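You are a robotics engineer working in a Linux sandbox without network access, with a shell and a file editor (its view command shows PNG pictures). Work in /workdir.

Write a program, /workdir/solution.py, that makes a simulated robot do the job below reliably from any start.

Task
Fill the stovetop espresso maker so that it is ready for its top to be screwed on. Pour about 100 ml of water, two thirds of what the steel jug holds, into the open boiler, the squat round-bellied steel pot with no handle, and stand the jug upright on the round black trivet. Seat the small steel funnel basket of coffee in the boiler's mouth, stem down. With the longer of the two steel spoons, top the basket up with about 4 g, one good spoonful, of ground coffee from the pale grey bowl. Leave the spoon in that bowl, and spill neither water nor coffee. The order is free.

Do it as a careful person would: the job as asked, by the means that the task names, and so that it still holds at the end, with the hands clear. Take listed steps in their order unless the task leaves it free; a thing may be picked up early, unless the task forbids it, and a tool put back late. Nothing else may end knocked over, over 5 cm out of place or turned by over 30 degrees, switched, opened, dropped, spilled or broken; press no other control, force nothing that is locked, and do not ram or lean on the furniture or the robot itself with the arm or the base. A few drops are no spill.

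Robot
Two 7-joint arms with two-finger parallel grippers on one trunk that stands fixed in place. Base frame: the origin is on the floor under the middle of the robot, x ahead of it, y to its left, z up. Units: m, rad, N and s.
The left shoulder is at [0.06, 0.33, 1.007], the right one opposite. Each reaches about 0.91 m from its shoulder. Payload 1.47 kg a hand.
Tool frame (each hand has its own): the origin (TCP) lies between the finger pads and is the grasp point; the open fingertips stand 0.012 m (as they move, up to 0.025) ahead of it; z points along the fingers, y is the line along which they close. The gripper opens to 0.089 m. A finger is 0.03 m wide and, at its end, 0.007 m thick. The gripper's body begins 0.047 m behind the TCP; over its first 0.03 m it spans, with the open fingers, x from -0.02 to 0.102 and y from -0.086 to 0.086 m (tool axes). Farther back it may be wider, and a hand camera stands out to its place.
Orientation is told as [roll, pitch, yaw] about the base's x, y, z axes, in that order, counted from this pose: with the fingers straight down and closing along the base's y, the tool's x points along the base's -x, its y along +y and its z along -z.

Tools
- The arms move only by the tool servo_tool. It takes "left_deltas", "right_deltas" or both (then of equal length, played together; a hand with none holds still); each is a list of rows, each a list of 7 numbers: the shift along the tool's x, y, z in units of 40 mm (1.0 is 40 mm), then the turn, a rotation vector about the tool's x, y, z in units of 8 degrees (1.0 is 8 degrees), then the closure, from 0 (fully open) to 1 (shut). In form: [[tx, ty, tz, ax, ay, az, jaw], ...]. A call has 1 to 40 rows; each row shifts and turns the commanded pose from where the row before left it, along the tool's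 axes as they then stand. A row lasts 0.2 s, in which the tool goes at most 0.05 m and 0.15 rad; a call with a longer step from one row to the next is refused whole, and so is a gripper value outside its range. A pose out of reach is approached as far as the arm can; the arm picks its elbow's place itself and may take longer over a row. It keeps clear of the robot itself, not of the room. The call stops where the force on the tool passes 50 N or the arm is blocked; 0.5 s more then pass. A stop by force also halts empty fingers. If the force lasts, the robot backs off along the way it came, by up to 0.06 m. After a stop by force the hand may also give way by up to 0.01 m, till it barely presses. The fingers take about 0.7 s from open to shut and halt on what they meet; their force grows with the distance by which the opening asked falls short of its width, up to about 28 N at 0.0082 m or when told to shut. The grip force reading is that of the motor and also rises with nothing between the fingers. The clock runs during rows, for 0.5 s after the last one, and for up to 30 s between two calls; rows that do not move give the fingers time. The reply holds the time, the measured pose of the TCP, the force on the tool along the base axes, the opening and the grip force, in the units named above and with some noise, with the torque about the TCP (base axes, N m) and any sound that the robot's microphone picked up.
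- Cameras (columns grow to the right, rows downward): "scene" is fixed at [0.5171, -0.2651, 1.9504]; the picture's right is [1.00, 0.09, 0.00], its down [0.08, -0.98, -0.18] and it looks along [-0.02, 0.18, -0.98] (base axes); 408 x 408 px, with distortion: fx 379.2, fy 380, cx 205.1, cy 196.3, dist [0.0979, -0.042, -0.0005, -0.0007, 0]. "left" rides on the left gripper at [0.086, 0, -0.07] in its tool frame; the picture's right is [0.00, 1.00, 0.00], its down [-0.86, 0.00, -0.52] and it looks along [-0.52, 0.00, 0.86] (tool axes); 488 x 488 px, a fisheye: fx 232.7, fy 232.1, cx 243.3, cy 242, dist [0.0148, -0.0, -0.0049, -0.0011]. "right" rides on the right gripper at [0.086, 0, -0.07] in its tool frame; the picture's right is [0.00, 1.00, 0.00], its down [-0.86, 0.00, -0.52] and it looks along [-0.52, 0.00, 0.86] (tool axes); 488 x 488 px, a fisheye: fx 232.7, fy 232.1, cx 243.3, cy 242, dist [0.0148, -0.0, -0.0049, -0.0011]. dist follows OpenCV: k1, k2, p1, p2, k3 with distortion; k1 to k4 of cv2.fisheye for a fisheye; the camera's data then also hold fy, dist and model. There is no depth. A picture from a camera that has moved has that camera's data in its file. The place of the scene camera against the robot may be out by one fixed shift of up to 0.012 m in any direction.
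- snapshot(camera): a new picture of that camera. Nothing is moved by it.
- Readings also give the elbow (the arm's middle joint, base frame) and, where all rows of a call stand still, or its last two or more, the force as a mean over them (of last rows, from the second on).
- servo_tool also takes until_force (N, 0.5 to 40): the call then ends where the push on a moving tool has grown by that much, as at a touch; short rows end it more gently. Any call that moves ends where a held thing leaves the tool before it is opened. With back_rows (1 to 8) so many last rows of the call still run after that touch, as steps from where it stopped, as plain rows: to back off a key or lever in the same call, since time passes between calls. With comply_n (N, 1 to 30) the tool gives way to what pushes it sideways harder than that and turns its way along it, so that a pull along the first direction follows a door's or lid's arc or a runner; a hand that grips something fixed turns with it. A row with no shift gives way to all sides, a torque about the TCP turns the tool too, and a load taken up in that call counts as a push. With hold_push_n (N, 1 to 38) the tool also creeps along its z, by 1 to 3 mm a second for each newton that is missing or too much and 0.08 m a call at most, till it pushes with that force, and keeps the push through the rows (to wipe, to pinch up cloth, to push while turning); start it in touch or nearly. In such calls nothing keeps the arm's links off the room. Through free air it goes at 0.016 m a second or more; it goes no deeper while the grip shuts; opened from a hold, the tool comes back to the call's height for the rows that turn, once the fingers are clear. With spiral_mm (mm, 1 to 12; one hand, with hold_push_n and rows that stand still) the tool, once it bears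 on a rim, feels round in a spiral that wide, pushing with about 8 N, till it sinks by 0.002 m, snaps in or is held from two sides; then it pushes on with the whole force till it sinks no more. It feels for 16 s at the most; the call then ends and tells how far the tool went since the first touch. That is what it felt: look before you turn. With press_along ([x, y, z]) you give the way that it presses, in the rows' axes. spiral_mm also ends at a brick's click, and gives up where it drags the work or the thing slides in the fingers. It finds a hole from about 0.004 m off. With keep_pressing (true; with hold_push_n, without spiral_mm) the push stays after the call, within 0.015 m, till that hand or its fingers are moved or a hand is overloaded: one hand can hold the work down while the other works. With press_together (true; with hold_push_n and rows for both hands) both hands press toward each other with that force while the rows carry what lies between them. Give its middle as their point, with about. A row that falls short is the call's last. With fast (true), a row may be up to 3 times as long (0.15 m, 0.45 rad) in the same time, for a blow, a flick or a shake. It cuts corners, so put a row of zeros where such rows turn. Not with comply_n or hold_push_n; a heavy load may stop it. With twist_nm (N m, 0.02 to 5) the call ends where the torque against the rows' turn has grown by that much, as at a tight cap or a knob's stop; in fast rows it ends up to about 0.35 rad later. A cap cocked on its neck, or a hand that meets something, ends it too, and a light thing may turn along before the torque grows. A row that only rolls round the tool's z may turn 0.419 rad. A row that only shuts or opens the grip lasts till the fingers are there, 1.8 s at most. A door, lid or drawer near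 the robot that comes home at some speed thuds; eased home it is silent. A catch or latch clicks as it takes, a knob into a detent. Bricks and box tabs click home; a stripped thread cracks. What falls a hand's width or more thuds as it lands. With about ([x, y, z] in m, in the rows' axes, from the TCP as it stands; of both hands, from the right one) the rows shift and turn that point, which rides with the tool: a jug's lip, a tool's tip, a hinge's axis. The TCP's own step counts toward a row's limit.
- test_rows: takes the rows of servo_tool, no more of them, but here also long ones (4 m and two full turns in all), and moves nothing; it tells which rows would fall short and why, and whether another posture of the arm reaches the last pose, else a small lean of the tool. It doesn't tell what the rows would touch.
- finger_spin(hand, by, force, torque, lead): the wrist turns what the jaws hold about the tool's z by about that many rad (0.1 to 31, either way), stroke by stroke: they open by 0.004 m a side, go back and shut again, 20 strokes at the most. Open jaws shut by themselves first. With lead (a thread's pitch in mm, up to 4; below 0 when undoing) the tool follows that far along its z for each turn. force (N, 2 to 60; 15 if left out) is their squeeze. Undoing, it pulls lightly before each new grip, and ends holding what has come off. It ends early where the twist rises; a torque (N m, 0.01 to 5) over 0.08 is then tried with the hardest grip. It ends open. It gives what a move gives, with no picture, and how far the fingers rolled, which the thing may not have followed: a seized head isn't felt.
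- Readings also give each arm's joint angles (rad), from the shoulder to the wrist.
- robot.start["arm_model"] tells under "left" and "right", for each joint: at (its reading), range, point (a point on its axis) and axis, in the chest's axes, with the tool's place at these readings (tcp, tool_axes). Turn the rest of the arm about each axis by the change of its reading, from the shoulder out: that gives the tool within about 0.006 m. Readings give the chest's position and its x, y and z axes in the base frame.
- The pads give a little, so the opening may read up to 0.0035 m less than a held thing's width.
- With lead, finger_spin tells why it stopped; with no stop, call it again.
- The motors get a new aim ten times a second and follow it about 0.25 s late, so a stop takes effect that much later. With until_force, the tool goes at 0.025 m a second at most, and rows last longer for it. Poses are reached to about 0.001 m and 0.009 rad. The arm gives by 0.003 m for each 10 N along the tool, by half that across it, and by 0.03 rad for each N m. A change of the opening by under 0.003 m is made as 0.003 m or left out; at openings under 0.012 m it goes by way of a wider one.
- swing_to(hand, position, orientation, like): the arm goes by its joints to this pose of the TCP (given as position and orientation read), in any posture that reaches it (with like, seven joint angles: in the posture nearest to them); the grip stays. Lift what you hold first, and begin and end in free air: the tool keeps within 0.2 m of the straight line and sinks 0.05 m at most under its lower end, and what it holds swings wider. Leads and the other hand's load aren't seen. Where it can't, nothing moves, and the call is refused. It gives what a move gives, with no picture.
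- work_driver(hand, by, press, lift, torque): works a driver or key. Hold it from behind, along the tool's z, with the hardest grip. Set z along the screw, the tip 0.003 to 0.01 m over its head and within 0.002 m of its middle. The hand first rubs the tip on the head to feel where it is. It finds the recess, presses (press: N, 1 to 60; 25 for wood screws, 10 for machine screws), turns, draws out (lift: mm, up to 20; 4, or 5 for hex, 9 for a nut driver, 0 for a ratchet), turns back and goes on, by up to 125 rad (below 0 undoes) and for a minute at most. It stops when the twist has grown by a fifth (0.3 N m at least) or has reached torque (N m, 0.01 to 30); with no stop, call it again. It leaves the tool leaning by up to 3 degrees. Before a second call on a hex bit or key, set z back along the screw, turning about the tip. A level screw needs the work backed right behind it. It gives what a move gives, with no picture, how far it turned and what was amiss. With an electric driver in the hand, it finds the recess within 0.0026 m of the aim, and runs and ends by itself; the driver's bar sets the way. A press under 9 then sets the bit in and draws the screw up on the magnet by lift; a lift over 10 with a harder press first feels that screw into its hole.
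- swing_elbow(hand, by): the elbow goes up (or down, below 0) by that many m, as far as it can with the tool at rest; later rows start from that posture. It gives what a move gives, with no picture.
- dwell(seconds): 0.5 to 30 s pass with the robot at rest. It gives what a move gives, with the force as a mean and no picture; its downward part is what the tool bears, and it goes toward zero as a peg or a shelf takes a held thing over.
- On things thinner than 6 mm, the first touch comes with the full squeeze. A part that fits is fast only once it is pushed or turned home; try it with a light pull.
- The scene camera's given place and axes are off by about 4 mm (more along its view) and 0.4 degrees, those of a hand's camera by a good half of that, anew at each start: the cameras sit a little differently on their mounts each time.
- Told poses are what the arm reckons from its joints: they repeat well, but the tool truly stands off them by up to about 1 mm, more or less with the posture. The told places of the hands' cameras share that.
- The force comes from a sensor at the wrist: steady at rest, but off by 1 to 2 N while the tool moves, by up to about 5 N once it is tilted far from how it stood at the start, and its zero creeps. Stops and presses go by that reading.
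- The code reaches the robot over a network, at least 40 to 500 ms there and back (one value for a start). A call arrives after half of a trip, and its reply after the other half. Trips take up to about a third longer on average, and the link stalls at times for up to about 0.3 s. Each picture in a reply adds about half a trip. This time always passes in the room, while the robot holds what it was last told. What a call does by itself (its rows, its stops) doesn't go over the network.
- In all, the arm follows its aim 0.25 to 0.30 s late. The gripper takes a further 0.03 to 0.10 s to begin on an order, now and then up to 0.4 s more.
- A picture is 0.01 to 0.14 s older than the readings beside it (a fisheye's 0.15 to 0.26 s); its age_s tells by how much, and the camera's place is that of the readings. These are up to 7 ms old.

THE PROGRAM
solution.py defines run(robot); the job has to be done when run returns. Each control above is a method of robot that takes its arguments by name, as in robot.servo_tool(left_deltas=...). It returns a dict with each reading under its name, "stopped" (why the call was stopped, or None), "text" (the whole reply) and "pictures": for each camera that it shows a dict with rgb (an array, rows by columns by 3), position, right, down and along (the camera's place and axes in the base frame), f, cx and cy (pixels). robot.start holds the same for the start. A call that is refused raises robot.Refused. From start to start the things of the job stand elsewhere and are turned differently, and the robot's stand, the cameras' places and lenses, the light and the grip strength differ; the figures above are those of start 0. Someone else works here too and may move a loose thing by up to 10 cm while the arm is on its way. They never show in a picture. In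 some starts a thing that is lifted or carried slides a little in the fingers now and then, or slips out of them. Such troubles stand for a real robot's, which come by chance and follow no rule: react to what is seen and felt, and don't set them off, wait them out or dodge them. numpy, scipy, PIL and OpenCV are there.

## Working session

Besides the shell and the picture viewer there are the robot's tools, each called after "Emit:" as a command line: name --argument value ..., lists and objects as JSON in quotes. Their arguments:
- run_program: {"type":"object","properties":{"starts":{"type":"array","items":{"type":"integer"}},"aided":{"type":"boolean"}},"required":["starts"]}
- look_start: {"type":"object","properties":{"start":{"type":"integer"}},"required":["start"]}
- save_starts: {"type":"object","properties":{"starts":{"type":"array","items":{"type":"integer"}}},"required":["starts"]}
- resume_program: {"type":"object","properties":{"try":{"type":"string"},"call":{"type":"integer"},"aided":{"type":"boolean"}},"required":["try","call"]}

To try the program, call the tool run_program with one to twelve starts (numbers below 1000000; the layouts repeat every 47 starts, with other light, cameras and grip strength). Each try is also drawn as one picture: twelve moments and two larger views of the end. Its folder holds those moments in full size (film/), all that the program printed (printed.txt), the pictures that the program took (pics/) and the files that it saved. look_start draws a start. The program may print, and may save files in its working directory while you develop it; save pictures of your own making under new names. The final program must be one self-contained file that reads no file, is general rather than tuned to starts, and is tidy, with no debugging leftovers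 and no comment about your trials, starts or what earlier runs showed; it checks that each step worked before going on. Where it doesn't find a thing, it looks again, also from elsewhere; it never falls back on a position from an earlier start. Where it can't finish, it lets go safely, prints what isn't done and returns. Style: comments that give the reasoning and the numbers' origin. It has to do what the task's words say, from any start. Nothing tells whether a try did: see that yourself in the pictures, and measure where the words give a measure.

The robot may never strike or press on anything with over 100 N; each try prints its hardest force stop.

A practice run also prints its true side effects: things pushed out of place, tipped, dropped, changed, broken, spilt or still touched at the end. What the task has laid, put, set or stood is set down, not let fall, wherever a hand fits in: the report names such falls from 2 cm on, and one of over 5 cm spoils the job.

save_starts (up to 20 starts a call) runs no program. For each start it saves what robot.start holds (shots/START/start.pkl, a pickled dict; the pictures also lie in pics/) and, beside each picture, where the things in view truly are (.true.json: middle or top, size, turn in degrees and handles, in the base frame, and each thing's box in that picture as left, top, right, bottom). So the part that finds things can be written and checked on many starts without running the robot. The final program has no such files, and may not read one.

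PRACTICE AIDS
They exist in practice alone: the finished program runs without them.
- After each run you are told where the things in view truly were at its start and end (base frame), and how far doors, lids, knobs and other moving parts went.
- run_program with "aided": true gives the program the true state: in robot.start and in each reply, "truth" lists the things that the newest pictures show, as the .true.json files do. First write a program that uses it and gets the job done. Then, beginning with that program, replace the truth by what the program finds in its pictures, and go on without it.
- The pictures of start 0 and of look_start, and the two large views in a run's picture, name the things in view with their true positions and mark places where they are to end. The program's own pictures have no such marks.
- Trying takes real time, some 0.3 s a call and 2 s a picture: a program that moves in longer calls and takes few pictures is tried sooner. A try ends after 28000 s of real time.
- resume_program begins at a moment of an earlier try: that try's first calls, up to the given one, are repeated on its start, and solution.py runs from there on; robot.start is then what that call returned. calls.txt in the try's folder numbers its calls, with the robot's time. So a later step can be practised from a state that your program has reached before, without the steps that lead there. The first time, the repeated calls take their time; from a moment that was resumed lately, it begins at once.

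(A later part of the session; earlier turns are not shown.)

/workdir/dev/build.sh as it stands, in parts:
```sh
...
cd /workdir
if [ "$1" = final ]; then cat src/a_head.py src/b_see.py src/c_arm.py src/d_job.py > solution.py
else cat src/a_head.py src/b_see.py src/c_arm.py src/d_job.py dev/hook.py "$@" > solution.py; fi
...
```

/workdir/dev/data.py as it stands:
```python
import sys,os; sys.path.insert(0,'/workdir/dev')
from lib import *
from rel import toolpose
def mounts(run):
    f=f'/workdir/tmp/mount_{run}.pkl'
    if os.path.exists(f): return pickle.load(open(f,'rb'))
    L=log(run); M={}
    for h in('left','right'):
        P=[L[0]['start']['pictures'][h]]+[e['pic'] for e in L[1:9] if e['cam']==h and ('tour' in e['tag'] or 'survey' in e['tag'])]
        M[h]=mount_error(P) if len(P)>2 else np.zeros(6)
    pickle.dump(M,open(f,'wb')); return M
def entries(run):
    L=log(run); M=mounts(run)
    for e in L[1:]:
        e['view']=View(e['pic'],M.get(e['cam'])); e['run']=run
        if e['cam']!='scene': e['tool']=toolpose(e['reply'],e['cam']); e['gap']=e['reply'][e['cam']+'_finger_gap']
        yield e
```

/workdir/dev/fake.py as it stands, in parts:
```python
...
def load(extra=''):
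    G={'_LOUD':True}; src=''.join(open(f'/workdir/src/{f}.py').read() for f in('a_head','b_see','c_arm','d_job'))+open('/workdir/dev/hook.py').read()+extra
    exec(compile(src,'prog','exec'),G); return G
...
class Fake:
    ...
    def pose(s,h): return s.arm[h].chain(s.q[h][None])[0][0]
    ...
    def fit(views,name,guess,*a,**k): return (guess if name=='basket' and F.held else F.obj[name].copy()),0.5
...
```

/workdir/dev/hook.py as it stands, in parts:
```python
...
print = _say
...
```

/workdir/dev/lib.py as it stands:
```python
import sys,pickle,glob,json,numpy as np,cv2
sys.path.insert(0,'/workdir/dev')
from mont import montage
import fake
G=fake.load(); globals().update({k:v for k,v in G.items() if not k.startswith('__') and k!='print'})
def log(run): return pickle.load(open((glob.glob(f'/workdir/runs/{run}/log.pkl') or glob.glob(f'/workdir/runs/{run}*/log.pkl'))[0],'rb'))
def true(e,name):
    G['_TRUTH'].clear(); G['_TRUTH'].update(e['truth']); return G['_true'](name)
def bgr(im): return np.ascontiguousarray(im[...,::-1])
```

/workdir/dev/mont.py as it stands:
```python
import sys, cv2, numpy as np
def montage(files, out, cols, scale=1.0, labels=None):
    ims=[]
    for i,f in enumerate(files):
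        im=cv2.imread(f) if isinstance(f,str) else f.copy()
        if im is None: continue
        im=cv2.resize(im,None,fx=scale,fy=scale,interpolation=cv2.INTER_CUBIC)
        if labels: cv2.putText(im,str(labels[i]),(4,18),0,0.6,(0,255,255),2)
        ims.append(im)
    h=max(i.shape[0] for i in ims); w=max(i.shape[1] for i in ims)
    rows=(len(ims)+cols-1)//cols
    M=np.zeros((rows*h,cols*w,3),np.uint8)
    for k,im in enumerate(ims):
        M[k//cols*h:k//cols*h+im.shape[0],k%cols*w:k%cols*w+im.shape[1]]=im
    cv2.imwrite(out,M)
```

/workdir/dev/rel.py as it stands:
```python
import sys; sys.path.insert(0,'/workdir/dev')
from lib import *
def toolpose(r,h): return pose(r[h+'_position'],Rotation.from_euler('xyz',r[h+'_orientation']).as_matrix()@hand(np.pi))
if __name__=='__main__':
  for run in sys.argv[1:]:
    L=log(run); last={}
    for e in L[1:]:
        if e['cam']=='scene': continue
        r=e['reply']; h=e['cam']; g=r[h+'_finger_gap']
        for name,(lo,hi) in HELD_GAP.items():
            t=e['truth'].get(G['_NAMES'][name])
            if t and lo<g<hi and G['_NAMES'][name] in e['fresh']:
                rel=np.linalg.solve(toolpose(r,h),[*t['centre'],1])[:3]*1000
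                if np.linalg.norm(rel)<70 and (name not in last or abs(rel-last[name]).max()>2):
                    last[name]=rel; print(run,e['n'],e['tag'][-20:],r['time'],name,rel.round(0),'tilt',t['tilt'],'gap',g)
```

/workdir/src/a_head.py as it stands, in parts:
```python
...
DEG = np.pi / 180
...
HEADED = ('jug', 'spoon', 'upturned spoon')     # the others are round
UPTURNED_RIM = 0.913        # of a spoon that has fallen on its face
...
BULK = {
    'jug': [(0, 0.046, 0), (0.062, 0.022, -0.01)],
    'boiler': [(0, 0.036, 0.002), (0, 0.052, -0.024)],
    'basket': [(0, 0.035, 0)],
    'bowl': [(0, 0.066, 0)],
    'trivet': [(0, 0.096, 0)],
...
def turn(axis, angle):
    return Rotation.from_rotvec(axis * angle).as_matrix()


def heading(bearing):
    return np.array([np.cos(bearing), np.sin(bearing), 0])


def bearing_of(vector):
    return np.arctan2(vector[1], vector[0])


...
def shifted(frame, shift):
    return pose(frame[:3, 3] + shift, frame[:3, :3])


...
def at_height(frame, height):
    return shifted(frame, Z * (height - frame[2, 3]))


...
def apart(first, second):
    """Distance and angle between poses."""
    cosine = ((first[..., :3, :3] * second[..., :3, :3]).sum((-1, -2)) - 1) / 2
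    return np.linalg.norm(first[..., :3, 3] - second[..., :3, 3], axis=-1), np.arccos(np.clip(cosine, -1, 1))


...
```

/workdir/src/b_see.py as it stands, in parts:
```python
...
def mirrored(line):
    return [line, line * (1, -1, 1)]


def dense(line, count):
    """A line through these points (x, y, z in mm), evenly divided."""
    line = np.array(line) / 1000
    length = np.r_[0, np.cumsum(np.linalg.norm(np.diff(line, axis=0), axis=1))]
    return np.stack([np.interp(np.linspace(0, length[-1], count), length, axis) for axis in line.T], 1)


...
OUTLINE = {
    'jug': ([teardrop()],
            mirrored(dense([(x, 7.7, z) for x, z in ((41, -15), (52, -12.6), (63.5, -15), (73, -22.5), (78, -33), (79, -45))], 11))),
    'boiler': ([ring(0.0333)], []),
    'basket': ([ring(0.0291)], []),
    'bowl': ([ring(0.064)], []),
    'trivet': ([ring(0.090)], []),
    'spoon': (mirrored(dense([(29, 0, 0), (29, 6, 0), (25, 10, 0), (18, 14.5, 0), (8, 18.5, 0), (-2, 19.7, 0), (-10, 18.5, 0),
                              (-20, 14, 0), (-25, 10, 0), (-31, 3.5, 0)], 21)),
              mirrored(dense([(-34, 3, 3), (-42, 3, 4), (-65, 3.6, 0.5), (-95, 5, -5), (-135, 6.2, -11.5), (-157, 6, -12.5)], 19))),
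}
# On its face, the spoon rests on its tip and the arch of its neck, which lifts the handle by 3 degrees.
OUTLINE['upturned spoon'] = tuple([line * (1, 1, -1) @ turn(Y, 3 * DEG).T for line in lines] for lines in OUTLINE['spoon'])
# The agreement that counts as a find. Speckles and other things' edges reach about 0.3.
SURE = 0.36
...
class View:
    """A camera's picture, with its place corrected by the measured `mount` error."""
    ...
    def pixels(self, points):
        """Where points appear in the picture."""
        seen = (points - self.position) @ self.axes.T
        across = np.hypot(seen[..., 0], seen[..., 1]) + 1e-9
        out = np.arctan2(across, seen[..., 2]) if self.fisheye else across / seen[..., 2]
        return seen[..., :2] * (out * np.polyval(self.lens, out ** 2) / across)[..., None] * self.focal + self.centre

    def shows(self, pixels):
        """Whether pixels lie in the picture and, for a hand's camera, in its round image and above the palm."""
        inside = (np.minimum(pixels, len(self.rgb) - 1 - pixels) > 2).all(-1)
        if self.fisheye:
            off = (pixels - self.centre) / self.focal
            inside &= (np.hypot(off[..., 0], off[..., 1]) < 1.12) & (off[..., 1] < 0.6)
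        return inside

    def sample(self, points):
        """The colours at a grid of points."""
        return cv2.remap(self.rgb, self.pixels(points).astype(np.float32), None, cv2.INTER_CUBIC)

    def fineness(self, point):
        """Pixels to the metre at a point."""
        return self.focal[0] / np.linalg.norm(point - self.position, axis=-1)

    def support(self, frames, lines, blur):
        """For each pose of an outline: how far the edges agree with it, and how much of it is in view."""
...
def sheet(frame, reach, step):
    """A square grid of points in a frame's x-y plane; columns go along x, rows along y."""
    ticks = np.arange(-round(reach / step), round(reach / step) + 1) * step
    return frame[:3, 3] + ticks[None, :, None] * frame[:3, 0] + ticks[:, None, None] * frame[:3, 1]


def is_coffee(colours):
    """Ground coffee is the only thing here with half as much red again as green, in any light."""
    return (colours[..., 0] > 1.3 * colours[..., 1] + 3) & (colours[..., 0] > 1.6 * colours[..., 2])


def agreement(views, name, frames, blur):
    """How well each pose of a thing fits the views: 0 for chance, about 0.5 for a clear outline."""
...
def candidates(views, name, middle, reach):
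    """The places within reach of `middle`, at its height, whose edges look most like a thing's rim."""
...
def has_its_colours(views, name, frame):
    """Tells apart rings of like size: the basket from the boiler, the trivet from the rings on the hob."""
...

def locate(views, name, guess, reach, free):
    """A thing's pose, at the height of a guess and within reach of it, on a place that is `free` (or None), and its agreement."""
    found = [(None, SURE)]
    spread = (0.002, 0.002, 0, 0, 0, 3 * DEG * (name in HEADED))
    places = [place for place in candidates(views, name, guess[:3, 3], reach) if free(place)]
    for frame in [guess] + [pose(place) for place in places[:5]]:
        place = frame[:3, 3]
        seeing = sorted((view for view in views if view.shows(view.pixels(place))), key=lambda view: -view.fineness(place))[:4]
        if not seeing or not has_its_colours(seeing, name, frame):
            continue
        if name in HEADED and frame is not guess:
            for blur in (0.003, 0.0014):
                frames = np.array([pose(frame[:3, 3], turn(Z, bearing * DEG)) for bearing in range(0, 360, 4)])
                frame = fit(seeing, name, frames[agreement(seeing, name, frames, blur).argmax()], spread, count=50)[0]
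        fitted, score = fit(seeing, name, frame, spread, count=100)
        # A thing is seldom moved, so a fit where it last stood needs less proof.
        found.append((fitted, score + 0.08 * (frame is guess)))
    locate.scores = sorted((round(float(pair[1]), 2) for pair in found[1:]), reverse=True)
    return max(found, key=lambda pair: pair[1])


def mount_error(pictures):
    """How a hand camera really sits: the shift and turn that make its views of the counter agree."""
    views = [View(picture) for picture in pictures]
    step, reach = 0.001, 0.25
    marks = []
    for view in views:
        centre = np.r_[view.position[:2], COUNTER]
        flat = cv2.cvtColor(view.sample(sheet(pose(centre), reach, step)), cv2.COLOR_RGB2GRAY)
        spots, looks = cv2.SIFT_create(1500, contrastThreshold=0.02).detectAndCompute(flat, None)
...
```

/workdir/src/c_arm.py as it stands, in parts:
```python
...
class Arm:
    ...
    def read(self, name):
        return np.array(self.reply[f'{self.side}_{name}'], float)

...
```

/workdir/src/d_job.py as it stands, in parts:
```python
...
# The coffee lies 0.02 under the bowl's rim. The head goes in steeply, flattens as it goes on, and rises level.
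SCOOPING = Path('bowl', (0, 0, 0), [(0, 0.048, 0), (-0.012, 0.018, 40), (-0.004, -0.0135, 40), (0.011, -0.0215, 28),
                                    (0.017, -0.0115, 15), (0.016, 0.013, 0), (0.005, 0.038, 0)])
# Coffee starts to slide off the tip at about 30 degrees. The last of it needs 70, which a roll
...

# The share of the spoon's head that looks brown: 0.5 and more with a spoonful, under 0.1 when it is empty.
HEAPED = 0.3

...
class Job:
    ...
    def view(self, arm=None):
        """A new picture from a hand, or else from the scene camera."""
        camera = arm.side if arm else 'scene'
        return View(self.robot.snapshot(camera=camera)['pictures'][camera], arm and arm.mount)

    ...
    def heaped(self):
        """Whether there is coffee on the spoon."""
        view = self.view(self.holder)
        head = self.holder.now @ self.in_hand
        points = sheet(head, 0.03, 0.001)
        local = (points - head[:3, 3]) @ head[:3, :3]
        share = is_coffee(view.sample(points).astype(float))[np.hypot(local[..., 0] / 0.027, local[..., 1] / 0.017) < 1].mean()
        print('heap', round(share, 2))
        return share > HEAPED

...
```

View /workdir/tmp/m.png

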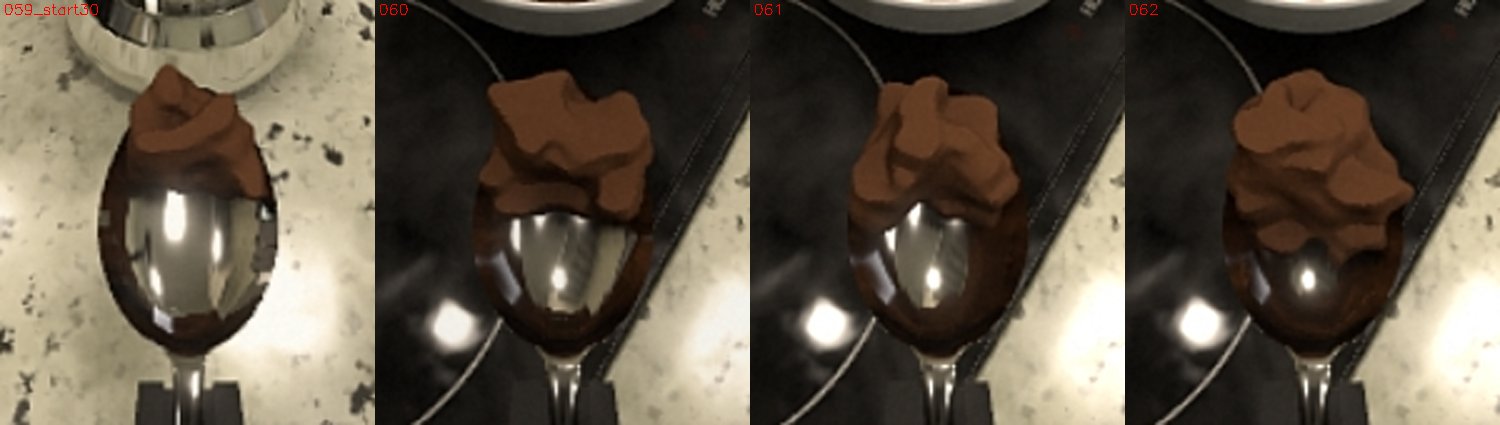

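```bash
cd /workdir; python - <<'P'
p='src/d_job.py'; s=open(p).read()
def rep(a,b,n=1):
    global s
    assert s.count(a)==n,(a,s.count(a))
    s=s.replace(a,b)
rep("(-0.004, -0.0135, 40), (0.011, -0.0215, 28),","(-0.004, -0.0155, 40), (0.011, -0.0235, 28),")
rep("(0.017, -0.0115, 15)","(0.017, -0.0135, 15)")
old=s[s.index("        view = self.view(self.holder)\n        head = "):s.index("        print('heap'")]
rep(old,'''        front = self.holder.now @ self.in_hand @ pose(0.013 * X)
        share = is_coffee(self.view(self.holder).sample(sheet(front, 0.009, 0.001)).astype(float)).mean()
''')
rep('''# The share of the spoon's head that looks brown: 0.5 and more with a spoonful, under 0.1 when it is empty.
HEAPED = 0.3''','''# A spoonful lies on the front half of the head and covers nearly all of that; empty, none of it looks brown.
HEAPED = 0.45''')
open(p,'w').write(s)
P
cat > tmp/a.py <<'P'
import sys; sys.path.insert(0,'/workdir/dev')
from data import *
import os
D=[]
for d in sorted(glob.glob('/workdir/runs/0[345]*_start*')):
    run=os.path.basename(d)
    if not os.path.exists(d+'/log.pkl') or run[:3] not in('036','045','052','054','056','059'): continue
    try: E=list(entries(run))
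    except Exception as ex: print(run,ex); continue
    for k,e in enumerate(E):
        t=e['truth'].get('spoon')
        if e['cam']=='scene' or t is None or t['centre'][2]>0.935 or 'spoon' not in e['fresh']: continue
        if not ('tour' in e['tag'] or 'spoon' in e.get('found',{}) or 'survey' in e['tag']): continue
        D.append(dict(run=run,n=e['n'],tag=e['tag'],pic=e['pic'],mount=mounts(run)[e['cam']],truth=t,T=true(e,'spoon'),found=e.get('found',{}).get('spoon'),all={n:true(e,n) for n in BULK},gap=e['gap']))
pickle.dump(D,open('/workdir/tmp/spoon.pkl','wb')); print(len(D))
from collections import Counter
print(Counter((d['truth'].get('tilt'),round(d['truth']['centre'][2],3)) for d in D))
print(D[0]['truth'])
P
python -W ignore tmp/a.py; ls -la tmp/spoon.pkl
```

```text
784
Counter({(0, 0.921): 601, (173, 0.919): 72, (14, 0.919): 51, (4, 0.921): 16, (17, 0.921): 13, (0, 0.919): 12, (14, 0.92): 4, (5, 0.921): 3, (6, 0.92): 3, (4, 0.919): 3, (2, 0.919): 3, (1, 0.921): 3})
{'name': 'spoon', 'centre': [0.853, -0.054, 0.921], 'size': [0.189, 0.039, 0.018], 'yaw': -31.0, 'tilt': 0, 'foot_top_z': [0.912, 0.93], 'handles': [[0.83, -0.041, 0.92]]}
-rw-r--r-- 1 agent agent 561733722 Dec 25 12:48 tmp/spoon.pkl
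```

```bash
cd /workdir; cat > tmp/a.py <<'P'
import sys; sys.path.insert(0,'/workdir/dev')
from lib import *
D=pickle.load(open('/workdir/tmp/spoon.pkl','rb'))
# slim copy: only odd cases and a sample of ordinary ones
from itertools import groupby
for k,g in groupby(D,lambda d:(d['run'],d['truth']['tilt'],tuple(d['truth']['centre']),d['truth']['yaw'])):
    g=list(g)
    if k[1]!=0 or k[2][2]!=0.921: print(k,len(g),[d['n'] for d in g][:1],g[0]['tag'][-28:],g[0]['truth']['foot_top_z'])
S=[d for d in D if d['truth']['tilt']!=0 or d['truth']['centre'][2]!=0.921 or d['run'][:3] in('056','054')]
for d in S: d['pic']={k:(np.array(v) if k=='rgb' else v) for k,v in d['pic'].items()}
pickle.dump(S,open('/workdir/tmp/spoon.pkl','wb')); print(len(S))
P
python -W ignore tmp/a.py; ls -la tmp/spoon.pkl
```

```text
('036_start2', 5, (0.676, 0.059, 0.921), 26.0) 3 [154] ke_spoon/lift_spoon/approach [0.91, 0.931]
('036_start21', 173, (0.632, -0.085, 0.919), -93.0) 72 [168] recover/survey/tour [0.906, 0.933]
('054_start10', 0, (0.601, -0.135, 0.919), -91.0) 3 [203] ke_spoon/lift_spoon/approach [0.91, 0.928]
('054_start25', 0, (0.518, 0.203, 0.919), -66.0) 3 [203] ke_spoon/lift_spoon/approach [0.91, 0.928]
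('054_start8', 17, (0.775, 0.094, 0.921), 154.0) 10 [184] ve_spoon/lift_spoon/approach [0.906, 0.936]
('054_start8', 14, (0.597, 0.331, 0.92), 122.0) 4 [230] ke_spoon/lift_spoon/approach [0.905, 0.935]
('054_start9', 0, (0.519, 0.057, 0.919), 85.0) 3 [244] ke_spoon/lift_spoon/approach [0.91, 0.928]
('056_start19', 0, (0.516, -0.14, 0.919), 5.0) 3 [180] ke_spoon/lift_spoon/approach [0.91, 0.928]
('056_start19', 14, (0.501, -0.224, 0.919), 1.0) 51 [194] recover/survey/tour [0.905, 0.933]
('056_start20', 4, (0.677, -0.041, 0.921), 19.0) 3 [199] ke_spoon/lift_spoon/approach [0.91, 0.931]
('056_start23', 6, (0.524, 0.063, 0.92), -145.0) 3 [180] ke_spoon/lift_spoon/approach [0.908, 0.932]
('056_start27', 4, (0.524, 0.336, 0.919), 115.0) 3 [179] ke_spoon/lift_spoon/approach [0.909, 0.929]
('056_start28', 2, (0.515, -0.142, 0.919), 4.0) 3 [210] ke_spoon/lift_spoon/approach [0.909, 0.93]
('059_start20', 4, (0.677, -0.041, 0.921), 19.0) 3 [53] ke_spoon/lift_spoon/approach [0.91, 0.931]
('059_start24', 4, (0.807, -0.09, 0.921), 17.0) 10 [31] ve_spoon/lift_spoon/approach [0.911, 0.931]
('059_start24', 17, (0.678, -0.037, 0.921), -81.0) 3 [84] ke_spoon/lift_spoon/approach [0.906, 0.936]
('059_start28', 1, (0.675, -0.038, 0.921), -31.0) 3 [53] ke_spoon/lift_spoon/approach [0.912, 0.93]
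392
-rw-r--r-- 1 agent agent 280872476 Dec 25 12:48 tmp/spoon.pkl
```

```bash
cd /workdir; cat > tmp/a.py <<'P'
import sys; sys.path.insert(0,'/workdir/dev')
from lib import *
D=pickle.load(open('/workdir/tmp/spoon.pkl','rb'))
ims=[]
for d in D:
    t=d['truth']
    if t['tilt']>100 or 'approach' not in d['tag']: continue
    v=View(d['pic'],d['mount']); T=d['T']
    if not v.shows(v.pixels(T[:3,3])): continue
    a=fit([v],'spoon',T,(0.002,0.002,0,0,0,3*DEG),count=100)
    bs=[fit([v],'spoon',T@pose((0,0,0),turn(X,r*DEG)),(0.002,0.002,0.001,5*DEG,0,3*DEG),count=200) for r in(0,-14,14)]
    b=max(bs,key=lambda p:p[1])
    def err(F):
        n=np.linalg.solve(T,F@(-0.06,0,0,1)); return '%5.1f %5.1f'%((n[0]+0.06)*1000,n[1]*1000)
    odd=t['tilt']!=0 or t['centre'][2]!=0.921
    if odd or a[1]<0.42: print(d['run'],d['n'],'tilt',t['tilt'],t['centre'][2],'dist %.2f'%np.linalg.norm(v.position-T[:3,3]),'gap %.3f'%d['gap'],'| %.2f'%a[1],err(a[0]),'| %.2f'%b[1],err(b[0]),'roll %.0f z %.4f'%(np.arcsin(b[0][2,1])/DEG,b[0][2,3]))
P
python -W ignore tmp/a.py
```

```text
036_start2 154 tilt 5 0.921 dist 0.31 gap 0.076 | 0.48  -1.1  -0.7 | 0.48  -1.1  -0.7 roll -1 z 0.9262
036_start2 156 tilt 5 0.921 dist 0.23 gap 0.026 | 0.42  -0.4  -1.1 | 0.43  -0.6  -1.0 roll 2 z 0.9266
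036_start2 158 tilt 5 0.921 dist 0.15 gap 0.026 | 0.47  -1.6  -0.5 | 0.48  -2.2  -1.0 roll 8 z 0.9265
054_start10 203 tilt 0 0.919 dist 0.33 gap 0.089 | 0.41   0.5  -0.3 | 0.41   0.4  -0.3 roll 1 z 0.9264
054_start10 205 tilt 0 0.919 dist 0.26 gap 0.089 | 0.42   0.3  -0.8 | 0.44   0.9  -1.7 roll 13 z 0.9263
054_start10 207 tilt 0 0.919 dist 0.19 gap 0.027 | 0.38   0.3  -2.0 | 0.39   0.5  -2.3 roll 10 z 0.9260
054_start24 184 tilt 0 0.921 dist 0.19 gap 0.027 | 0.40  -0.2  -2.4 | 0.41  -0.2  -2.5 roll 1 z 0.9262
054_start25 203 tilt 0 0.919 dist 0.31 gap 0.089 | 0.49  -0.7  -1.4 | 0.49  -0.7  -0.8 roll -9 z 0.9268
054_start25 205 tilt 0 0.919 dist 0.23 gap 0.088 | 0.45  -0.4  -1.3 | 0.45  -0.3  -1.1 roll -2 z 0.9261
054_start25 207 tilt 0 0.919 dist 0.16 gap 0.026 | 0.39  -1.1  -1.8 | 0.41  -1.2  -1.9 roll -2 z 0.9273
054_start8 180 tilt 0 0.921 dist 0.31 gap 0.089 | 0.42  -1.3   1.5 | 0.42  -1.4   1.5 roll -1 z 0.9262
054_start8 208 tilt 17 0.921 dist 0.30 gap 0.089 | 0.54  -1.0  -1.0 | 0.56  -0.9  -1.8 roll 11 z 0.9258
054_start8 210 tilt 17 0.921 dist 0.23 gap 0.089 | 0.50  -0.7  -0.0 | 0.52  -0.6  -0.8 roll 10 z 0.9269
054_start8 212 tilt 17 0.921 dist 0.17 gap 0.027 | 0.38   1.3  -0.3 | 0.43   0.6  -0.8 roll 16 z 0.9262
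054_start8 230 tilt 14 0.92 dist 0.32 gap 0.089 | 0.44  -0.6  -0.2 | 0.44  -0.7  -0.2 roll -2 z 0.9262
054_start8 232 tilt 14 0.92 dist 0.32 gap 0.089 | 0.45  -0.7   0.3 | 0.46  -0.6  -0.7 roll -12 z 0.9265
054_start8 234 tilt 14 0.92 dist 0.25 gap 0.089 | 0.43  -0.5  -1.5 | 0.45  -0.7  -1.8 roll -15 z 0.9264
054_start8 236 tilt 14 0.92 dist 0.18 gap 0.027 | 0.43  -0.6   3.6 | 0.45  -0.5   3.9 roll -18 z 0.9262
054_start9 223 tilt 0 0.921 dist 0.26 gap 0.088 | 0.42   0.2   0.1 | 0.45  -0.9   1.0 roll -10 z 0.9262
054_start9 225 tilt 0 0.921 dist 0.19 gap 0.026 | 0.39  -1.4   0.3 | 0.40  -1.3   0.2 roll -4 z 0.9251
054_start9 244 tilt 0 0.919 dist 0.31 gap 0.089 | 0.44  -1.6  -0.6 | 0.44  -2.0  -0.5 roll -1 z 0.9270
054_start9 246 tilt 0 0.919 dist 0.24 gap 0.089 | 0.45  -1.5  -0.5 | 0.45  -1.6  -0.5 roll 0 z 0.9264
054_start9 248 tilt 0 0.919 dist 0.17 gap 0.026 | 0.48  -2.1  -1.1 | 0.48  -2.2  -1.1 roll 1 z 0.9261
056_start14 188 tilt 0 0.921 dist 0.17 gap 0.026 | 0.40  -2.0  -2.1 | 0.41  -2.1  -2.0 roll -2 z 0.9266
056_start16 235 tilt 0 0.921 dist 0.32 gap 0.089 | 0.41   0.6  -2.2 | 0.41   0.6  -2.0 roll -3 z 0.9264
056_start19 180 tilt 0 0.919 dist 0.32 gap 0.088 | 0.40  -2.0  -0.9 | 0.40  -1.9  -0.9 roll 0 z 0.9264
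056_start19 182 tilt 0 0.919 dist 0.24 gap 0.088 | 0.42  -3.1  -0.4 | 0.42  -3.0  -0.4 roll 1 z 0.9261
056_start19 184 tilt 0 0.919 dist 0.17 gap 0.026 | 0.46  -3.7  -1.6 | 0.47  -4.1  -1.5 roll -3 z 0.9269
056_start19 236 tilt 14 0.919 dist 0.32 gap 0.088 | 0.41  -1.1   0.4 | 0.42  -1.2   0.8 roll -4 z 0.9263
056_start19 238 tilt 14 0.919 dist 0.25 gap 0.088 | 0.33  -1.1   1.2 | 0.35  -1.7   2.3 roll -12 z 0.9263
056_start19 240 tilt 14 0.919 dist 0.19 gap 0.026 | 0.33  -2.1   1.7 | 0.41  -3.2   2.7 roll -15 z 0.9263
056_start19 292 tilt 14 0.919 dist 0.32 gap 0.089 | 0.33  -0.2   0.5 | 0.33  -0.2   0.7 roll -5 z 0.9261
056_start19 294 tilt 14 0.919 dist 0.25 gap 0.089 | 0.28  -0.2  -5.3 | 0.29  -1.2  -2.2 roll 16 z 0.9249
056_start19 296 tilt 14 0.919 dist 0.19 gap 0.026 | 0.31  -2.3   2.2 | 0.38  -2.9   2.7 roll -14 z 0.9264
056_start19 320 tilt 14 0.919 dist 0.32 gap 0.089 | 0.46  -0.5  -0.3 | 0.47  -0.6  -0.1 roll -2 z 0.9262
056_start19 322 tilt 14 0.919 dist 0.24 gap 0.089 | 0.43  -1.7  -1.1 | 0.43  -1.7  -0.6 roll -2 z 0.9258
056_start19 324 tilt 14 0.919 dist 0.17 gap 0.027 | 0.38  -2.7  -1.2 | 0.41  -1.1  -2.1 roll 13 z 0.9248
056_start20 199 tilt 4 0.921 dist 0.32 gap 0.089 | 0.47  -1.3  -1.7 | 0.47  -1.0  -1.6 roll -2 z 0.9260
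056_start20 201 tilt 4 0.921 dist 0.25 gap 0.089 | 0.46  -0.0  -0.9 | 0.46  -0.1  -0.9 roll 1 z 0.9263
056_start20 203 tilt 4 0.921 dist 0.17 gap 0.027 | 0.45  -1.2  -1.1 | 0.45  -1.1  -1.1 roll 2 z 0.9265
056_start23 157 tilt 0 0.921 dist 0.38 gap 0.089 | 0.39  -0.3   0.0 | 0.43  -0.7   0.8 roll -11 z 0.9264
056_start23 161 tilt 0 0.921 dist 0.23 gap 0.027 | 0.27   1.1  -1.5 | 0.33  -5.0  -0.4 roll -17 z 0.9256
056_start23 180 tilt 6 0.92 dist 0.31 gap 0.089 | 0.45  -0.8  -0.4 | 0.45  -0.8  -0.6 roll 3 z 0.9260
056_start23 182 tilt 6 0.92 dist 0.24 gap 0.089 | 0.45  -0.8  -0.1 | 0.45  -0.9  -0.2 roll 3 z 0.9261
056_start23 184 tilt 6 0.92 dist 0.16 gap 0.027 | 0.49  -1.6  -0.8 | 0.49  -1.6  -0.8 roll -1 z 0.9258
056_start27 179 tilt 4 0.919 dist 0.31 gap 0.089 | 0.38   0.7   0.9 | 0.38   0.7   0.8 roll 1 z 0.9262
056_start27 181 tilt 4 0.919 dist 0.24 gap 0.088 | 0.37  -0.4   1.1 | 0.37  -0.1   2.0 roll -9 z 0.9258
056_start27 183 tilt 4 0.919 dist 0.16 gap 0.026 | 0.34  -1.0   0.5 | 0.37   0.6   2.2 roll -15 z 0.9250
056_start28 210 tilt 2 0.919 dist 0.32 gap 0.089 | 0.39  -1.3   1.4 | 0.39  -1.3   1.3 roll 1 z 0.9259
056_start28 212 tilt 2 0.919 dist 0.24 gap 0.089 | 0.35  -3.6   0.3 | 0.35  -3.6   0.1 roll 2 z 0.9257
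056_start28 214 tilt 2 0.919 dist 0.16 gap 0.026 | 0.35  -4.7   1.0 | 0.35  -4.8   0.9 roll 1 z 0.9260
056_start30 194 tilt 0 0.921 dist 0.18 gap 0.027 | 0.37   2.0  -1.2 | 0.38   1.7  -1.7 roll 1 z 0.9272
059_start20 53 tilt 4 0.921 dist 0.32 gap 0.089 | 0.44   0.6  -0.5 | 0.44   0.5  -0.4 roll -1 z 0.9261
059_start20 55 tilt 4 0.921 dist 0.25 gap 0.089 | 0.40   1.3  -0.7 | 0.40  -0.4  -0.8 roll 1 z 0.9268
059_start20 57 tilt 4 0.921 dist 0.18 gap 0.027 | 0.46  -0.0  -0.8 | 0.46  -0.1  -1.0 roll 2 z 0.9266
059_start24 31 tilt 4 0.921 dist 0.21 gap 0.027 | 0.50   0.7  -1.4 | 0.51   1.0  -1.2 roll -3 z 0.9261
059_start24 58 tilt 4 0.921 dist 0.32 gap 0.089 | 0.40  -0.3  -0.6 | 0.40  -0.2  -0.7 roll 1 z 0.9257
059_start24 60 tilt 4 0.921 dist 0.24 gap 0.089 | 0.43  -1.1  -1.1 | 0.43  -1.1  -1.2 roll 2 z 0.9258
059_start24 62 tilt 4 0.921 dist 0.16 gap 0.027 | 0.43  -1.6  -1.3 | 0.44  -1.7  -1.6 roll 3 z 0.9262
059_start24 84 tilt 17 0.921 dist 0.33 gap 0.089 | 0.50   1.3  -0.2 | 0.51   1.4  -0.8 roll 11 z 0.9263
059_start24 86 tilt 17 0.921 dist 0.26 gap 0.089 | 0.50   0.6  -0.6 | 0.52   0.3  -0.9 roll 11 z 0.9268
059_start24 88 tilt 17 0.921 dist 0.19 gap 0.026 | 0.48   0.2  -0.8 | 0.54  -0.3  -1.1 roll 13 z 0.9268
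059_start28 53 tilt 1 0.921 dist 0.32 gap 0.089 | 0.45   0.2   1.0 | 0.45   0.1   0.9 roll 2 z 0.9263
059_start28 55 tilt 1 0.921 dist 0.24 gap 0.089 | 0.49  -0.5  -0.3 | 0.49  -0.4  -0.3 roll -0 z 0.9268
059_start28 57 tilt 1 0.921 dist 0.16 gap 0.027 | 0.54  -4.2  -0.2 | 0.54  -3.7  -0.0 roll -2 z 0.9268
```

```bash
cd /workdir; cat > tmp/a.py <<'P'
import sys; sys.path.insert(0,'/workdir/dev')
from lib import *
D=pickle.load(open('/workdir/tmp/spoon.pkl','rb'))
# per-segment support at the fitted pose, by blur
L=sum(OUTLINE['spoon'],[]); R={}
for d in D:
    t=d['truth']
    if t['tilt']>6 or 'approach' not in d['tag']: continue
    v=View(d['pic'],d['mount']); T=d['T']
    if not v.shows(v.pixels(T[:3,3])): continue
    F=fit([v],'spoon',T,(0.002,0.002,0,0,0,3*DEG),count=100)[0]
    key=('hob' if t['centre'][2]>0.9205 else 'counter')
    row=[]
    for line in L:
        for i in range(len(line)-1):
            seg=line[i:i+2]; nrm=np.cross(Z,seg[1]-seg[0]); nrm/=np.linalg.norm(nrm); nrm*=np.sign(nrm@(seg[0]*(1 if line is L[0] or line is L[1] else 0,1,0)+1e-9))
            Fs=np.array([F@pose(nrm*o/1000) for o in np.arange(-3,3.1,0.5)])
            s,sh=v.support(Fs,[seg],0.001); row.append(np.where(sh>0,s,np.nan))
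    R.setdefault(key,[]).append(row)
np.set_printoptions(precision=2,suppress=True,linewidth=200)
for k,r in R.items():
    r=np.nanmean(np.array(r),0); print(k,len(R[k]))
    h=(r[:20]+r[20:40])/2; g=(r[40:58]+r[58:76])/2
    for nm,a,line in(('head',h,L[0]),('handle',g,L[2])):
        for i in range(0,len(a),2): print(nm,(line[i]*1000).round(1),'at0 %.2f'%a[i,6],'best %.2f at %.1f'%(a[i].max(),a[i].argmax()*0.5-3))
P
python -W ignore tmp/a.py
```

```text
hob 61
head [29.  0.  0.] at0 0.46 best 0.47 at 0.5
head [27.9  7.1  0. ] at0 0.41 best 0.42 at 0.5
head [22.2 11.8  0. ] at0 0.41 best 0.42 at 0.5
head [15.6 15.5  0. ] at0 0.43 best 0.45 at 0.5
head [ 8.6 18.2  0. ] at0 0.42 best 0.43 at 0.5
head [ 1.2 19.3  0. ] at0 0.39 best 0.42 at 0.5
head [-6.2 19.1  0. ] at0 0.39 best 0.46 at 1.0
head [-13.4  17.    0. ] at0 0.27 best 0.37 at 1.5
head [-20.2  13.9   0. ] at0 0.39 best 0.45 at 1.0
head [-25.9   9.    0. ] at0 0.39 best 0.40 at 0.5
handle [-34.   3.   3.] at0 0.41 best 0.42 at 0.5
handle [-47.7   3.1   3.1] at0 0.51 best 0.51 at -0.5
handle [-61.4   3.5   1.1] at0 0.56 best 0.56 at 0.0
handle [-75.    4.1  -1.3] at0 0.56 best 0.56 at 0.0
handle [-88.6   4.7  -3.8] at0 0.58 best 0.58 at 0.0
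handle [-102.2    5.2   -6.2] at0 0.59 best 0.59 at 0.0
handle [-115.8    5.6   -8.4] at0 0.59 best 0.59 at 0.0
handle [-129.4    6.   -10.6] at0 0.57 best 0.57 at 0.0
handle [-143.2    6.1  -11.9] at0 0.53 best 0.54 at 0.5
counter 21
head [29.  0.  0.] at0 0.50 best 0.59 at 1.0
head [27.9  7.1  0. ] at0 0.57 best 0.57 at 0.0
head [22.2 11.8  0. ] at0 0.45 best 0.45 at 0.0
head [15.6 15.5  0. ] at0 0.48 best 0.48 at 0.0
head [ 8.6 18.2  0. ] at0 0.50 best 0.50 at 0.0
head [ 1.2 19.3  0. ] at0 0.50 best 0.50 at 0.0
head [-6.2 19.1  0. ] at0 0.44 best 0.45 at 0.5
head [-13.4  17.    0. ] at0 0.26 best 0.38 at 1.5
head [-20.2  13.9   0. ] at0 0.43 best 0.46 at 1.0
head [-25.9   9.    0. ] at0 0.43 best 0.44 at 0.5
handle [-34.   3.   3.] at0 0.13 best 0.16 at 1.0
handle [-47.7   3.1   3.1] at0 0.38 best 0.45 at -1.0
handle [-61.4   3.5   1.1] at0 0.38 best 0.45 at -1.5
handle [-75.    4.1  -1.3] at0 0.38 best 0.50 at -1.5
handle [-88.6   4.7  -3.8] at0 0.38 best 0.43 at -1.5
handle [-102.2    5.2   -6.2] at0 0.48 best 0.48 at -1.0
handle [-115.8    5.6   -8.4] at0 0.44 best 0.47 at -1.0
handle [-129.4    6.   -10.6] at0 0.45 best 0.49 at -1.0
handle [-143.2    6.1  -11.9] at0 0.47 best 0.47 at -0.5
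```

```bash
cd /workdir; python - <<'P'
p='src/b_see.py'; s=open(p).read()
old=s[s.index("    'spoon': (mirrored("):s.index("              mirrored(dense([(-34")]
s=s.replace(old,'''    'spoon': (mirrored(dense([(29.5, 0, 0), (29, 6.3, 0), (25.2, 10.3, 0), (18.2, 14.8, 0), (8, 18.8, 0), (-2, 20.1, 0), (-10, 19.6, 0),
                              (-15, 18, 0), (-20.5, 14.6, 0), (-25.3, 10.3, 0), (-31, 3.8, 0)], 21)),
''')
open(p,'w').write(s)
P
cat > tmp/a.py <<'P'
import sys; sys.path.insert(0,'/workdir/dev')
from lib import *
import inspect
D=pickle.load(open('/workdir/tmp/spoon.pkl','rb'))
src=open('/workdir/src/b_see.py').read(); src=src[src.index('def locate('):src.index('def mount_error')].replace('return max(found, key=lambda pair: pair[1])','return found[1:]').replace('+ 0.08 * (frame is guess)','')
exec(src,G); loc=G['locate']
rng=np.random.default_rng(0); out=[]
k=int(sys.argv[1])
def run(views,d,reach,kind):
    T=d['T']; name='upturned spoon' if d['truth']['tilt']>100 else 'spoon'
    if name!='spoon': T=at_height(T,UPTURNED_RIM)
    def free(place): return 0.25<place[0]<0.97 and abs(place[1])<0.55 and all(np.linalg.norm(P[:2,3]-place[:2])>0.055 for n,P in d['all'].items() if P is not None and n not in('spoon','trivet'))
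    g=shifted(T,rng.uniform(.04,.1)*heading(rng.uniform(0,7))) if reach<0.3 else pose((0.6,0,T[2,3]))
    F=loc(views,name,g,reach,free)
    good=[s for f,s in F if apart(f,T)[0]<0.012 and apart(f,T)[1]<0.15]; bad=[(s,apart(f,T)[0]) for f,s in F if not(apart(f,T)[0]<0.012 and apart(f,T)[1]<0.15)]
    out.append((kind,d['run'],d['n'],d['truth']['tilt'],d['truth']['centre'][2],max(good,default=0),max([s for s,x in bad if x>0.03],default=0),max([s for s,x in bad if x<=0.03],default=0)))
A=[d for d in D if 'approach' in d['tag']]
for d in A[k::2]:
    v=View(d['pic'],d['mount'])
    if v.shows(v.pixels(d['T'][:3,3])): run([v],d,0.13,'one')
from itertools import groupby
Ts=[d for d in D if 'tour' in d['tag']]; groups=[]
for d in Ts:
    if groups and groups[-1][-1]['run']==d['run'] and d['n']-groups[-1][-1]['n']<8 and len(groups[-1])<6: groups[-1].append(d)
    else: groups.append([d])
for g in groups[k::2]: run([View(d['pic'],d['mount']) for d in g],g[0],0.5,'survey%d'%len(g))
pickle.dump(out,open(f'/workdir/tmp/o{k}.pkl','wb'))
P
cat > tmp/b.py <<'P'
import pickle,numpy as np
O=sum((pickle.load(open(f'/workdir/tmp/o{k}.pkl','rb')) for k in(0,1)),[])
for kind in('one','survey'):
    R=[o for o in O if o[0].startswith(kind)]; a=np.array([o[5:] for o in R])
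    print(kind,len(R),'true',np.percentile(a[:,0],[0,5,10,25,50]).round(2),'far false',np.percentile(a[:,1],[50,90,95,99,100]).round(2),'near false',np.percentile(a[:,2],[90,100]).round(2))
    for o in sorted(R,key=lambda o:o[5]-max(o[6:]))[:12]: print('  ',o[:5],np.round(o[5:],2))
P
export OMP_NUM_THREADS=1; time (python -W ignore tmp/a.py 0 & python -W ignore tmp/a.py 1; wait); python tmp/b.py
```

```text
one 101 true [0.   0.   0.35 0.42 0.46] far false [0.27 0.31 0.32 0.35 0.38] near false [0.   0.39]
   ('one', '056_start19', 236, 14, 0.919) [0.   0.3  0.39]
   ('one', '056_start23', 161, 0, 0.921) [0.   0.38 0.21]
   ('one', '056_start19', 296, 14, 0.919) [0.   0.26 0.36]
   ('one', '056_start27', 183, 4, 0.919) [0.   0.25 0.31]
   ('one', '056_start19', 238, 14, 0.919) [0.   0.29 0.31]
   ('one', '056_start19', 292, 14, 0.919) [0.  0.3 0. ]
   ('one', '054_start8', 180, 0, 0.921) [0.  0.3 0. ]
   ('one', '054_start8', 212, 17, 0.921) [0.   0.28 0.  ]
   ('one', '056_start27', 161, 0, 0.921) [0.   0.27 0.  ]
   ('one', '056_start19', 294, 14, 0.919) [0.   0.23 0.  ]
   ('one', '056_start27', 179, 4, 0.919) [0.39 0.31 0.  ]
   ('one', '056_start14', 188, 0, 0.921) [0.42 0.34 0.  ]
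survey 49 true [0.33 0.36 0.4  0.42 0.46] far false [0.25 0.31 0.32 0.35 0.35] near false [0. 0.]
   ('survey6', '056_start19', 264, 14, 0.919) [0.33 0.29 0.  ]
   ('survey6', '056_start19', 208, 14, 0.919) [0.34 0.24 0.  ]
   ('survey6', '036_start21', 238, 173, 0.919) [0.42 0.31 0.  ]
   ('survey6', '036_start21', 322, 173, 0.919) [0.42 0.31 0.  ]
   ('survey6', '036_start21', 280, 173, 0.919) [0.42 0.31 0.  ]
   ('survey6', '036_start21', 196, 173, 0.919) [0.43 0.31 0.  ]
   ('survey6', '054_start10', 3, 0, 0.921) [0.45 0.32 0.  ]
   ('survey2', '056_start14', 48, 0, 0.921) [0.49 0.35 0.  ]
   ('survey6', '036_start21', 168, 173, 0.919) [0.42 0.28 0.  ]
   ('survey6', '056_start19', 250, 14, 0.919) [0.36 0.22 0.  ]
   ('survey6', '056_start19', 194, 14, 0.919) [0.37 0.22 0.  ]
   ('survey6', '036_start21', 252, 173, 0.919) [0.43 0.29 0.  ]
real	2m9.913s
user	4m7.808s
sys	0m3.708s
```

```bash
cd /workdir; cp src/b_see.py dev/b_see_v7.py; python - <<'P'
p='src/b_see.py'; s=open(p).read()
s=s.replace("(-31, 3.8, 0)], 21))","(-31, 3.8, 0)], 31))").replace("(-157, 6, -12.5)], 19))","(-157, 6, -12.5)], 37))")
old=s[s.index("def locate("):s.index("def mount_error")]
new='''def locate(views, name, guess, reach, free):
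    """A thing's pose, at the height of a guess and within reach of it, on a place that is `free` (or None), and its agreement."""
    def seeing(frame):
        place = frame[:3, 3]
        return sorted((view for view in views if view.shows(view.pixels(place))), key=lambda view: -view.fineness(place))[:4]

    def best_turned(frame):
        frames = np.array([pose(frame[:3, 3], turn(Z, bearing * DEG)) for bearing in range(0, 360, 3)])
        return fit(seeing(frame), name, frames[agreement(seeing(frame), name, frames, 0.0025).argmax()], spread, count=30)

    # A spoon may lie rolled to one side by some 15 degrees.
    spread = (0.002, 0.002, 0, 8 * DEG * ('spoon' in name), 0, 3 * DEG * (name in HEADED))
    frames = [guess] + [pose(place) for place in candidates(views, name, guess[:3, 3], reach) if free(place)][:16 if name in HEADED else 5]
    frames = [frame for frame in frames if seeing(frame) and has_its_colours(seeing(frame), name, frame)]
    if name in HEADED:
        turned = sorted((best_turned(frame) for frame in frames if frame is not guess), key=lambda pair: -pair[1])
        frames = [frame for frame in frames if frame is guess] + [frame for frame, _ in turned[:4]]
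    found = [(None, SURE)]
    for frame in frames:
        fitted, score = fit(seeing(frame), name, frame, spread, count=150)
        # A thing is seldom moved, so a fit where it last stood needs less proof.
        found.append((pose(fitted[:3, 3], turn(Z, bearing_of(fitted[:, 0]))), score + 0.08 * (frame is guess)))
    locate.scores = sorted((round(float(pair[1]), 2) for pair in found[1:]), reverse=True)
    return max(found, key=lambda pair: pair[1])


'''
s=s.replace(old,new); open(p,'w').write(s)
P
export OMP_NUM_THREADS=1; time (python -W ignore tmp/a.py 0 & python -W ignore tmp/a.py 1; wait); python tmp/b.py
```

```text
one 101 true [0.   0.   0.   0.43 0.46] far false [0.3  0.35 0.36 0.4  0.42] near false [0.25 0.39]
   ('one', '056_start19', 240, 14, 0.919) [0.   0.27 0.39]
   ('one', '056_start19', 236, 14, 0.919) [0.   0.31 0.38]
   ('one', '056_start19', 296, 14, 0.919) [0.   0.26 0.37]
   ('one', '056_start27', 183, 4, 0.919) [0.   0.37 0.29]
   ('one', '056_start19', 322, 14, 0.919) [0.   0.3  0.36]
   ('one', '056_start19', 324, 14, 0.919) [0.   0.36 0.34]
   ('one', '056_start19', 238, 14, 0.919) [0.   0.3  0.35]
   ('one', '056_start19', 292, 14, 0.919) [0.   0.31 0.33]
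   ('one', '056_start19', 294, 14, 0.919) [0.   0.32 0.3 ]
   ('one', '056_start27', 161, 0, 0.921) [0.   0.32 0.  ]
   ('one', '056_start28', 214, 2, 0.919) [0.   0.28 0.  ]
   ('one', '056_start27', 181, 4, 0.919) [0.38 0.42 0.  ]
survey 49 true [0.35 0.37 0.4  0.42 0.47] far false [0.31 0.42 0.43 0.44 0.45] near false [0. 0.]
   ('survey6', '056_start19', 208, 14, 0.919) [0.36 0.44 0.  ]
   ('survey6', '056_start19', 250, 14, 0.919) [0.37 0.43 0.  ]
   ('survey6', '056_start19', 194, 14, 0.919) [0.38 0.43 0.  ]
   ('survey6', '056_start19', 306, 14, 0.919) [0.38 0.43 0.  ]
   ('survey6', '056_start19', 222, 14, 0.919) [0.41 0.45 0.  ]
   ('survey6', '056_start19', 264, 14, 0.919) [0.35 0.35 0.  ]
   ('survey6', '056_start19', 278, 14, 0.919) [0.42 0.41 0.  ]
   ('survey6', '036_start21', 322, 173, 0.919) [0.42 0.35 0.  ]
   ('survey6', '036_start21', 238, 173, 0.919) [0.42 0.35 0.  ]
   ('survey6', '036_start21', 280, 173, 0.919) [0.43 0.35 0.  ]
   ('survey6', '036_start21', 196, 173, 0.919) [0.43 0.35 0.  ]
   ('survey6', '036_start21', 168, 173, 0.919) [0.42 0.31 0.  ]
real	3m1.309s
user	5m42.882s
sys	0m4.822s
```

```bash
cd /workdir; cat > tmp/c.py <<'P'
import sys; sys.path.insert(0,'/workdir/dev')
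from lib import *
D=pickle.load(open('/workdir/tmp/spoon.pkl','rb'))
src=open('/workdir/src/b_see.py').read(); src=src[src.index('def locate('):src.index('def mount_error')].replace('return max(found, key=lambda pair: pair[1])','return found[1:]').replace('+ 0.08 * (frame is guess)','')
exec(src,G); loc=G['locate']; ims=[]
for run,n in (('056_start19',240),('056_start19',236),('056_start27',181),('056_start27',161),('056_start28',214),('056_start23',161)):
    d=[d for d in D if d['run']==run and d['n']==n][0]; v=View(d['pic'],d['mount']); T=d['T']
    F=loc([v],'spoon',shifted(T,(0.05,0.03,0)),0.13,lambda p:True); F.sort(key=lambda p:-p[1])
    im=cv2.resize(bgr(v.rgb),None,fx=2,fy=2,interpolation=cv2.INTER_CUBIC)
    for (f,s),c in zip([(T,0)]+F[:2],((0,255,0),(0,0,255),(255,0,255))):
        for l in sum(OUTLINE['spoon'],[]):
            for p in (v.pixels(l@f[:3,:3].T+f[:3,3])*2+0.5)[::2]: cv2.circle(im,tuple(int(x) for x in p),1,c,-1)
    c=(v.pixels((T@(-0.05,0,0,1))[:3])*2).astype(int).clip(280,976-280); im=im[c[1]-280:c[1]+280,c[0]-280:c[0]+280].copy()
    cv2.putText(im,f'{run} {n} '+' '.join('%.2f'%s for _,s in F[:3]),(3,16),0,0.6,(0,255,255),2); ims.append(im)
cv2.imwrite('/workdir/tmp/m.png',np.vstack([np.hstack(ims[:3]),np.hstack(ims[3:])]))
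P
python -W ignore tmp/c.py
```

```text
(no output)
```

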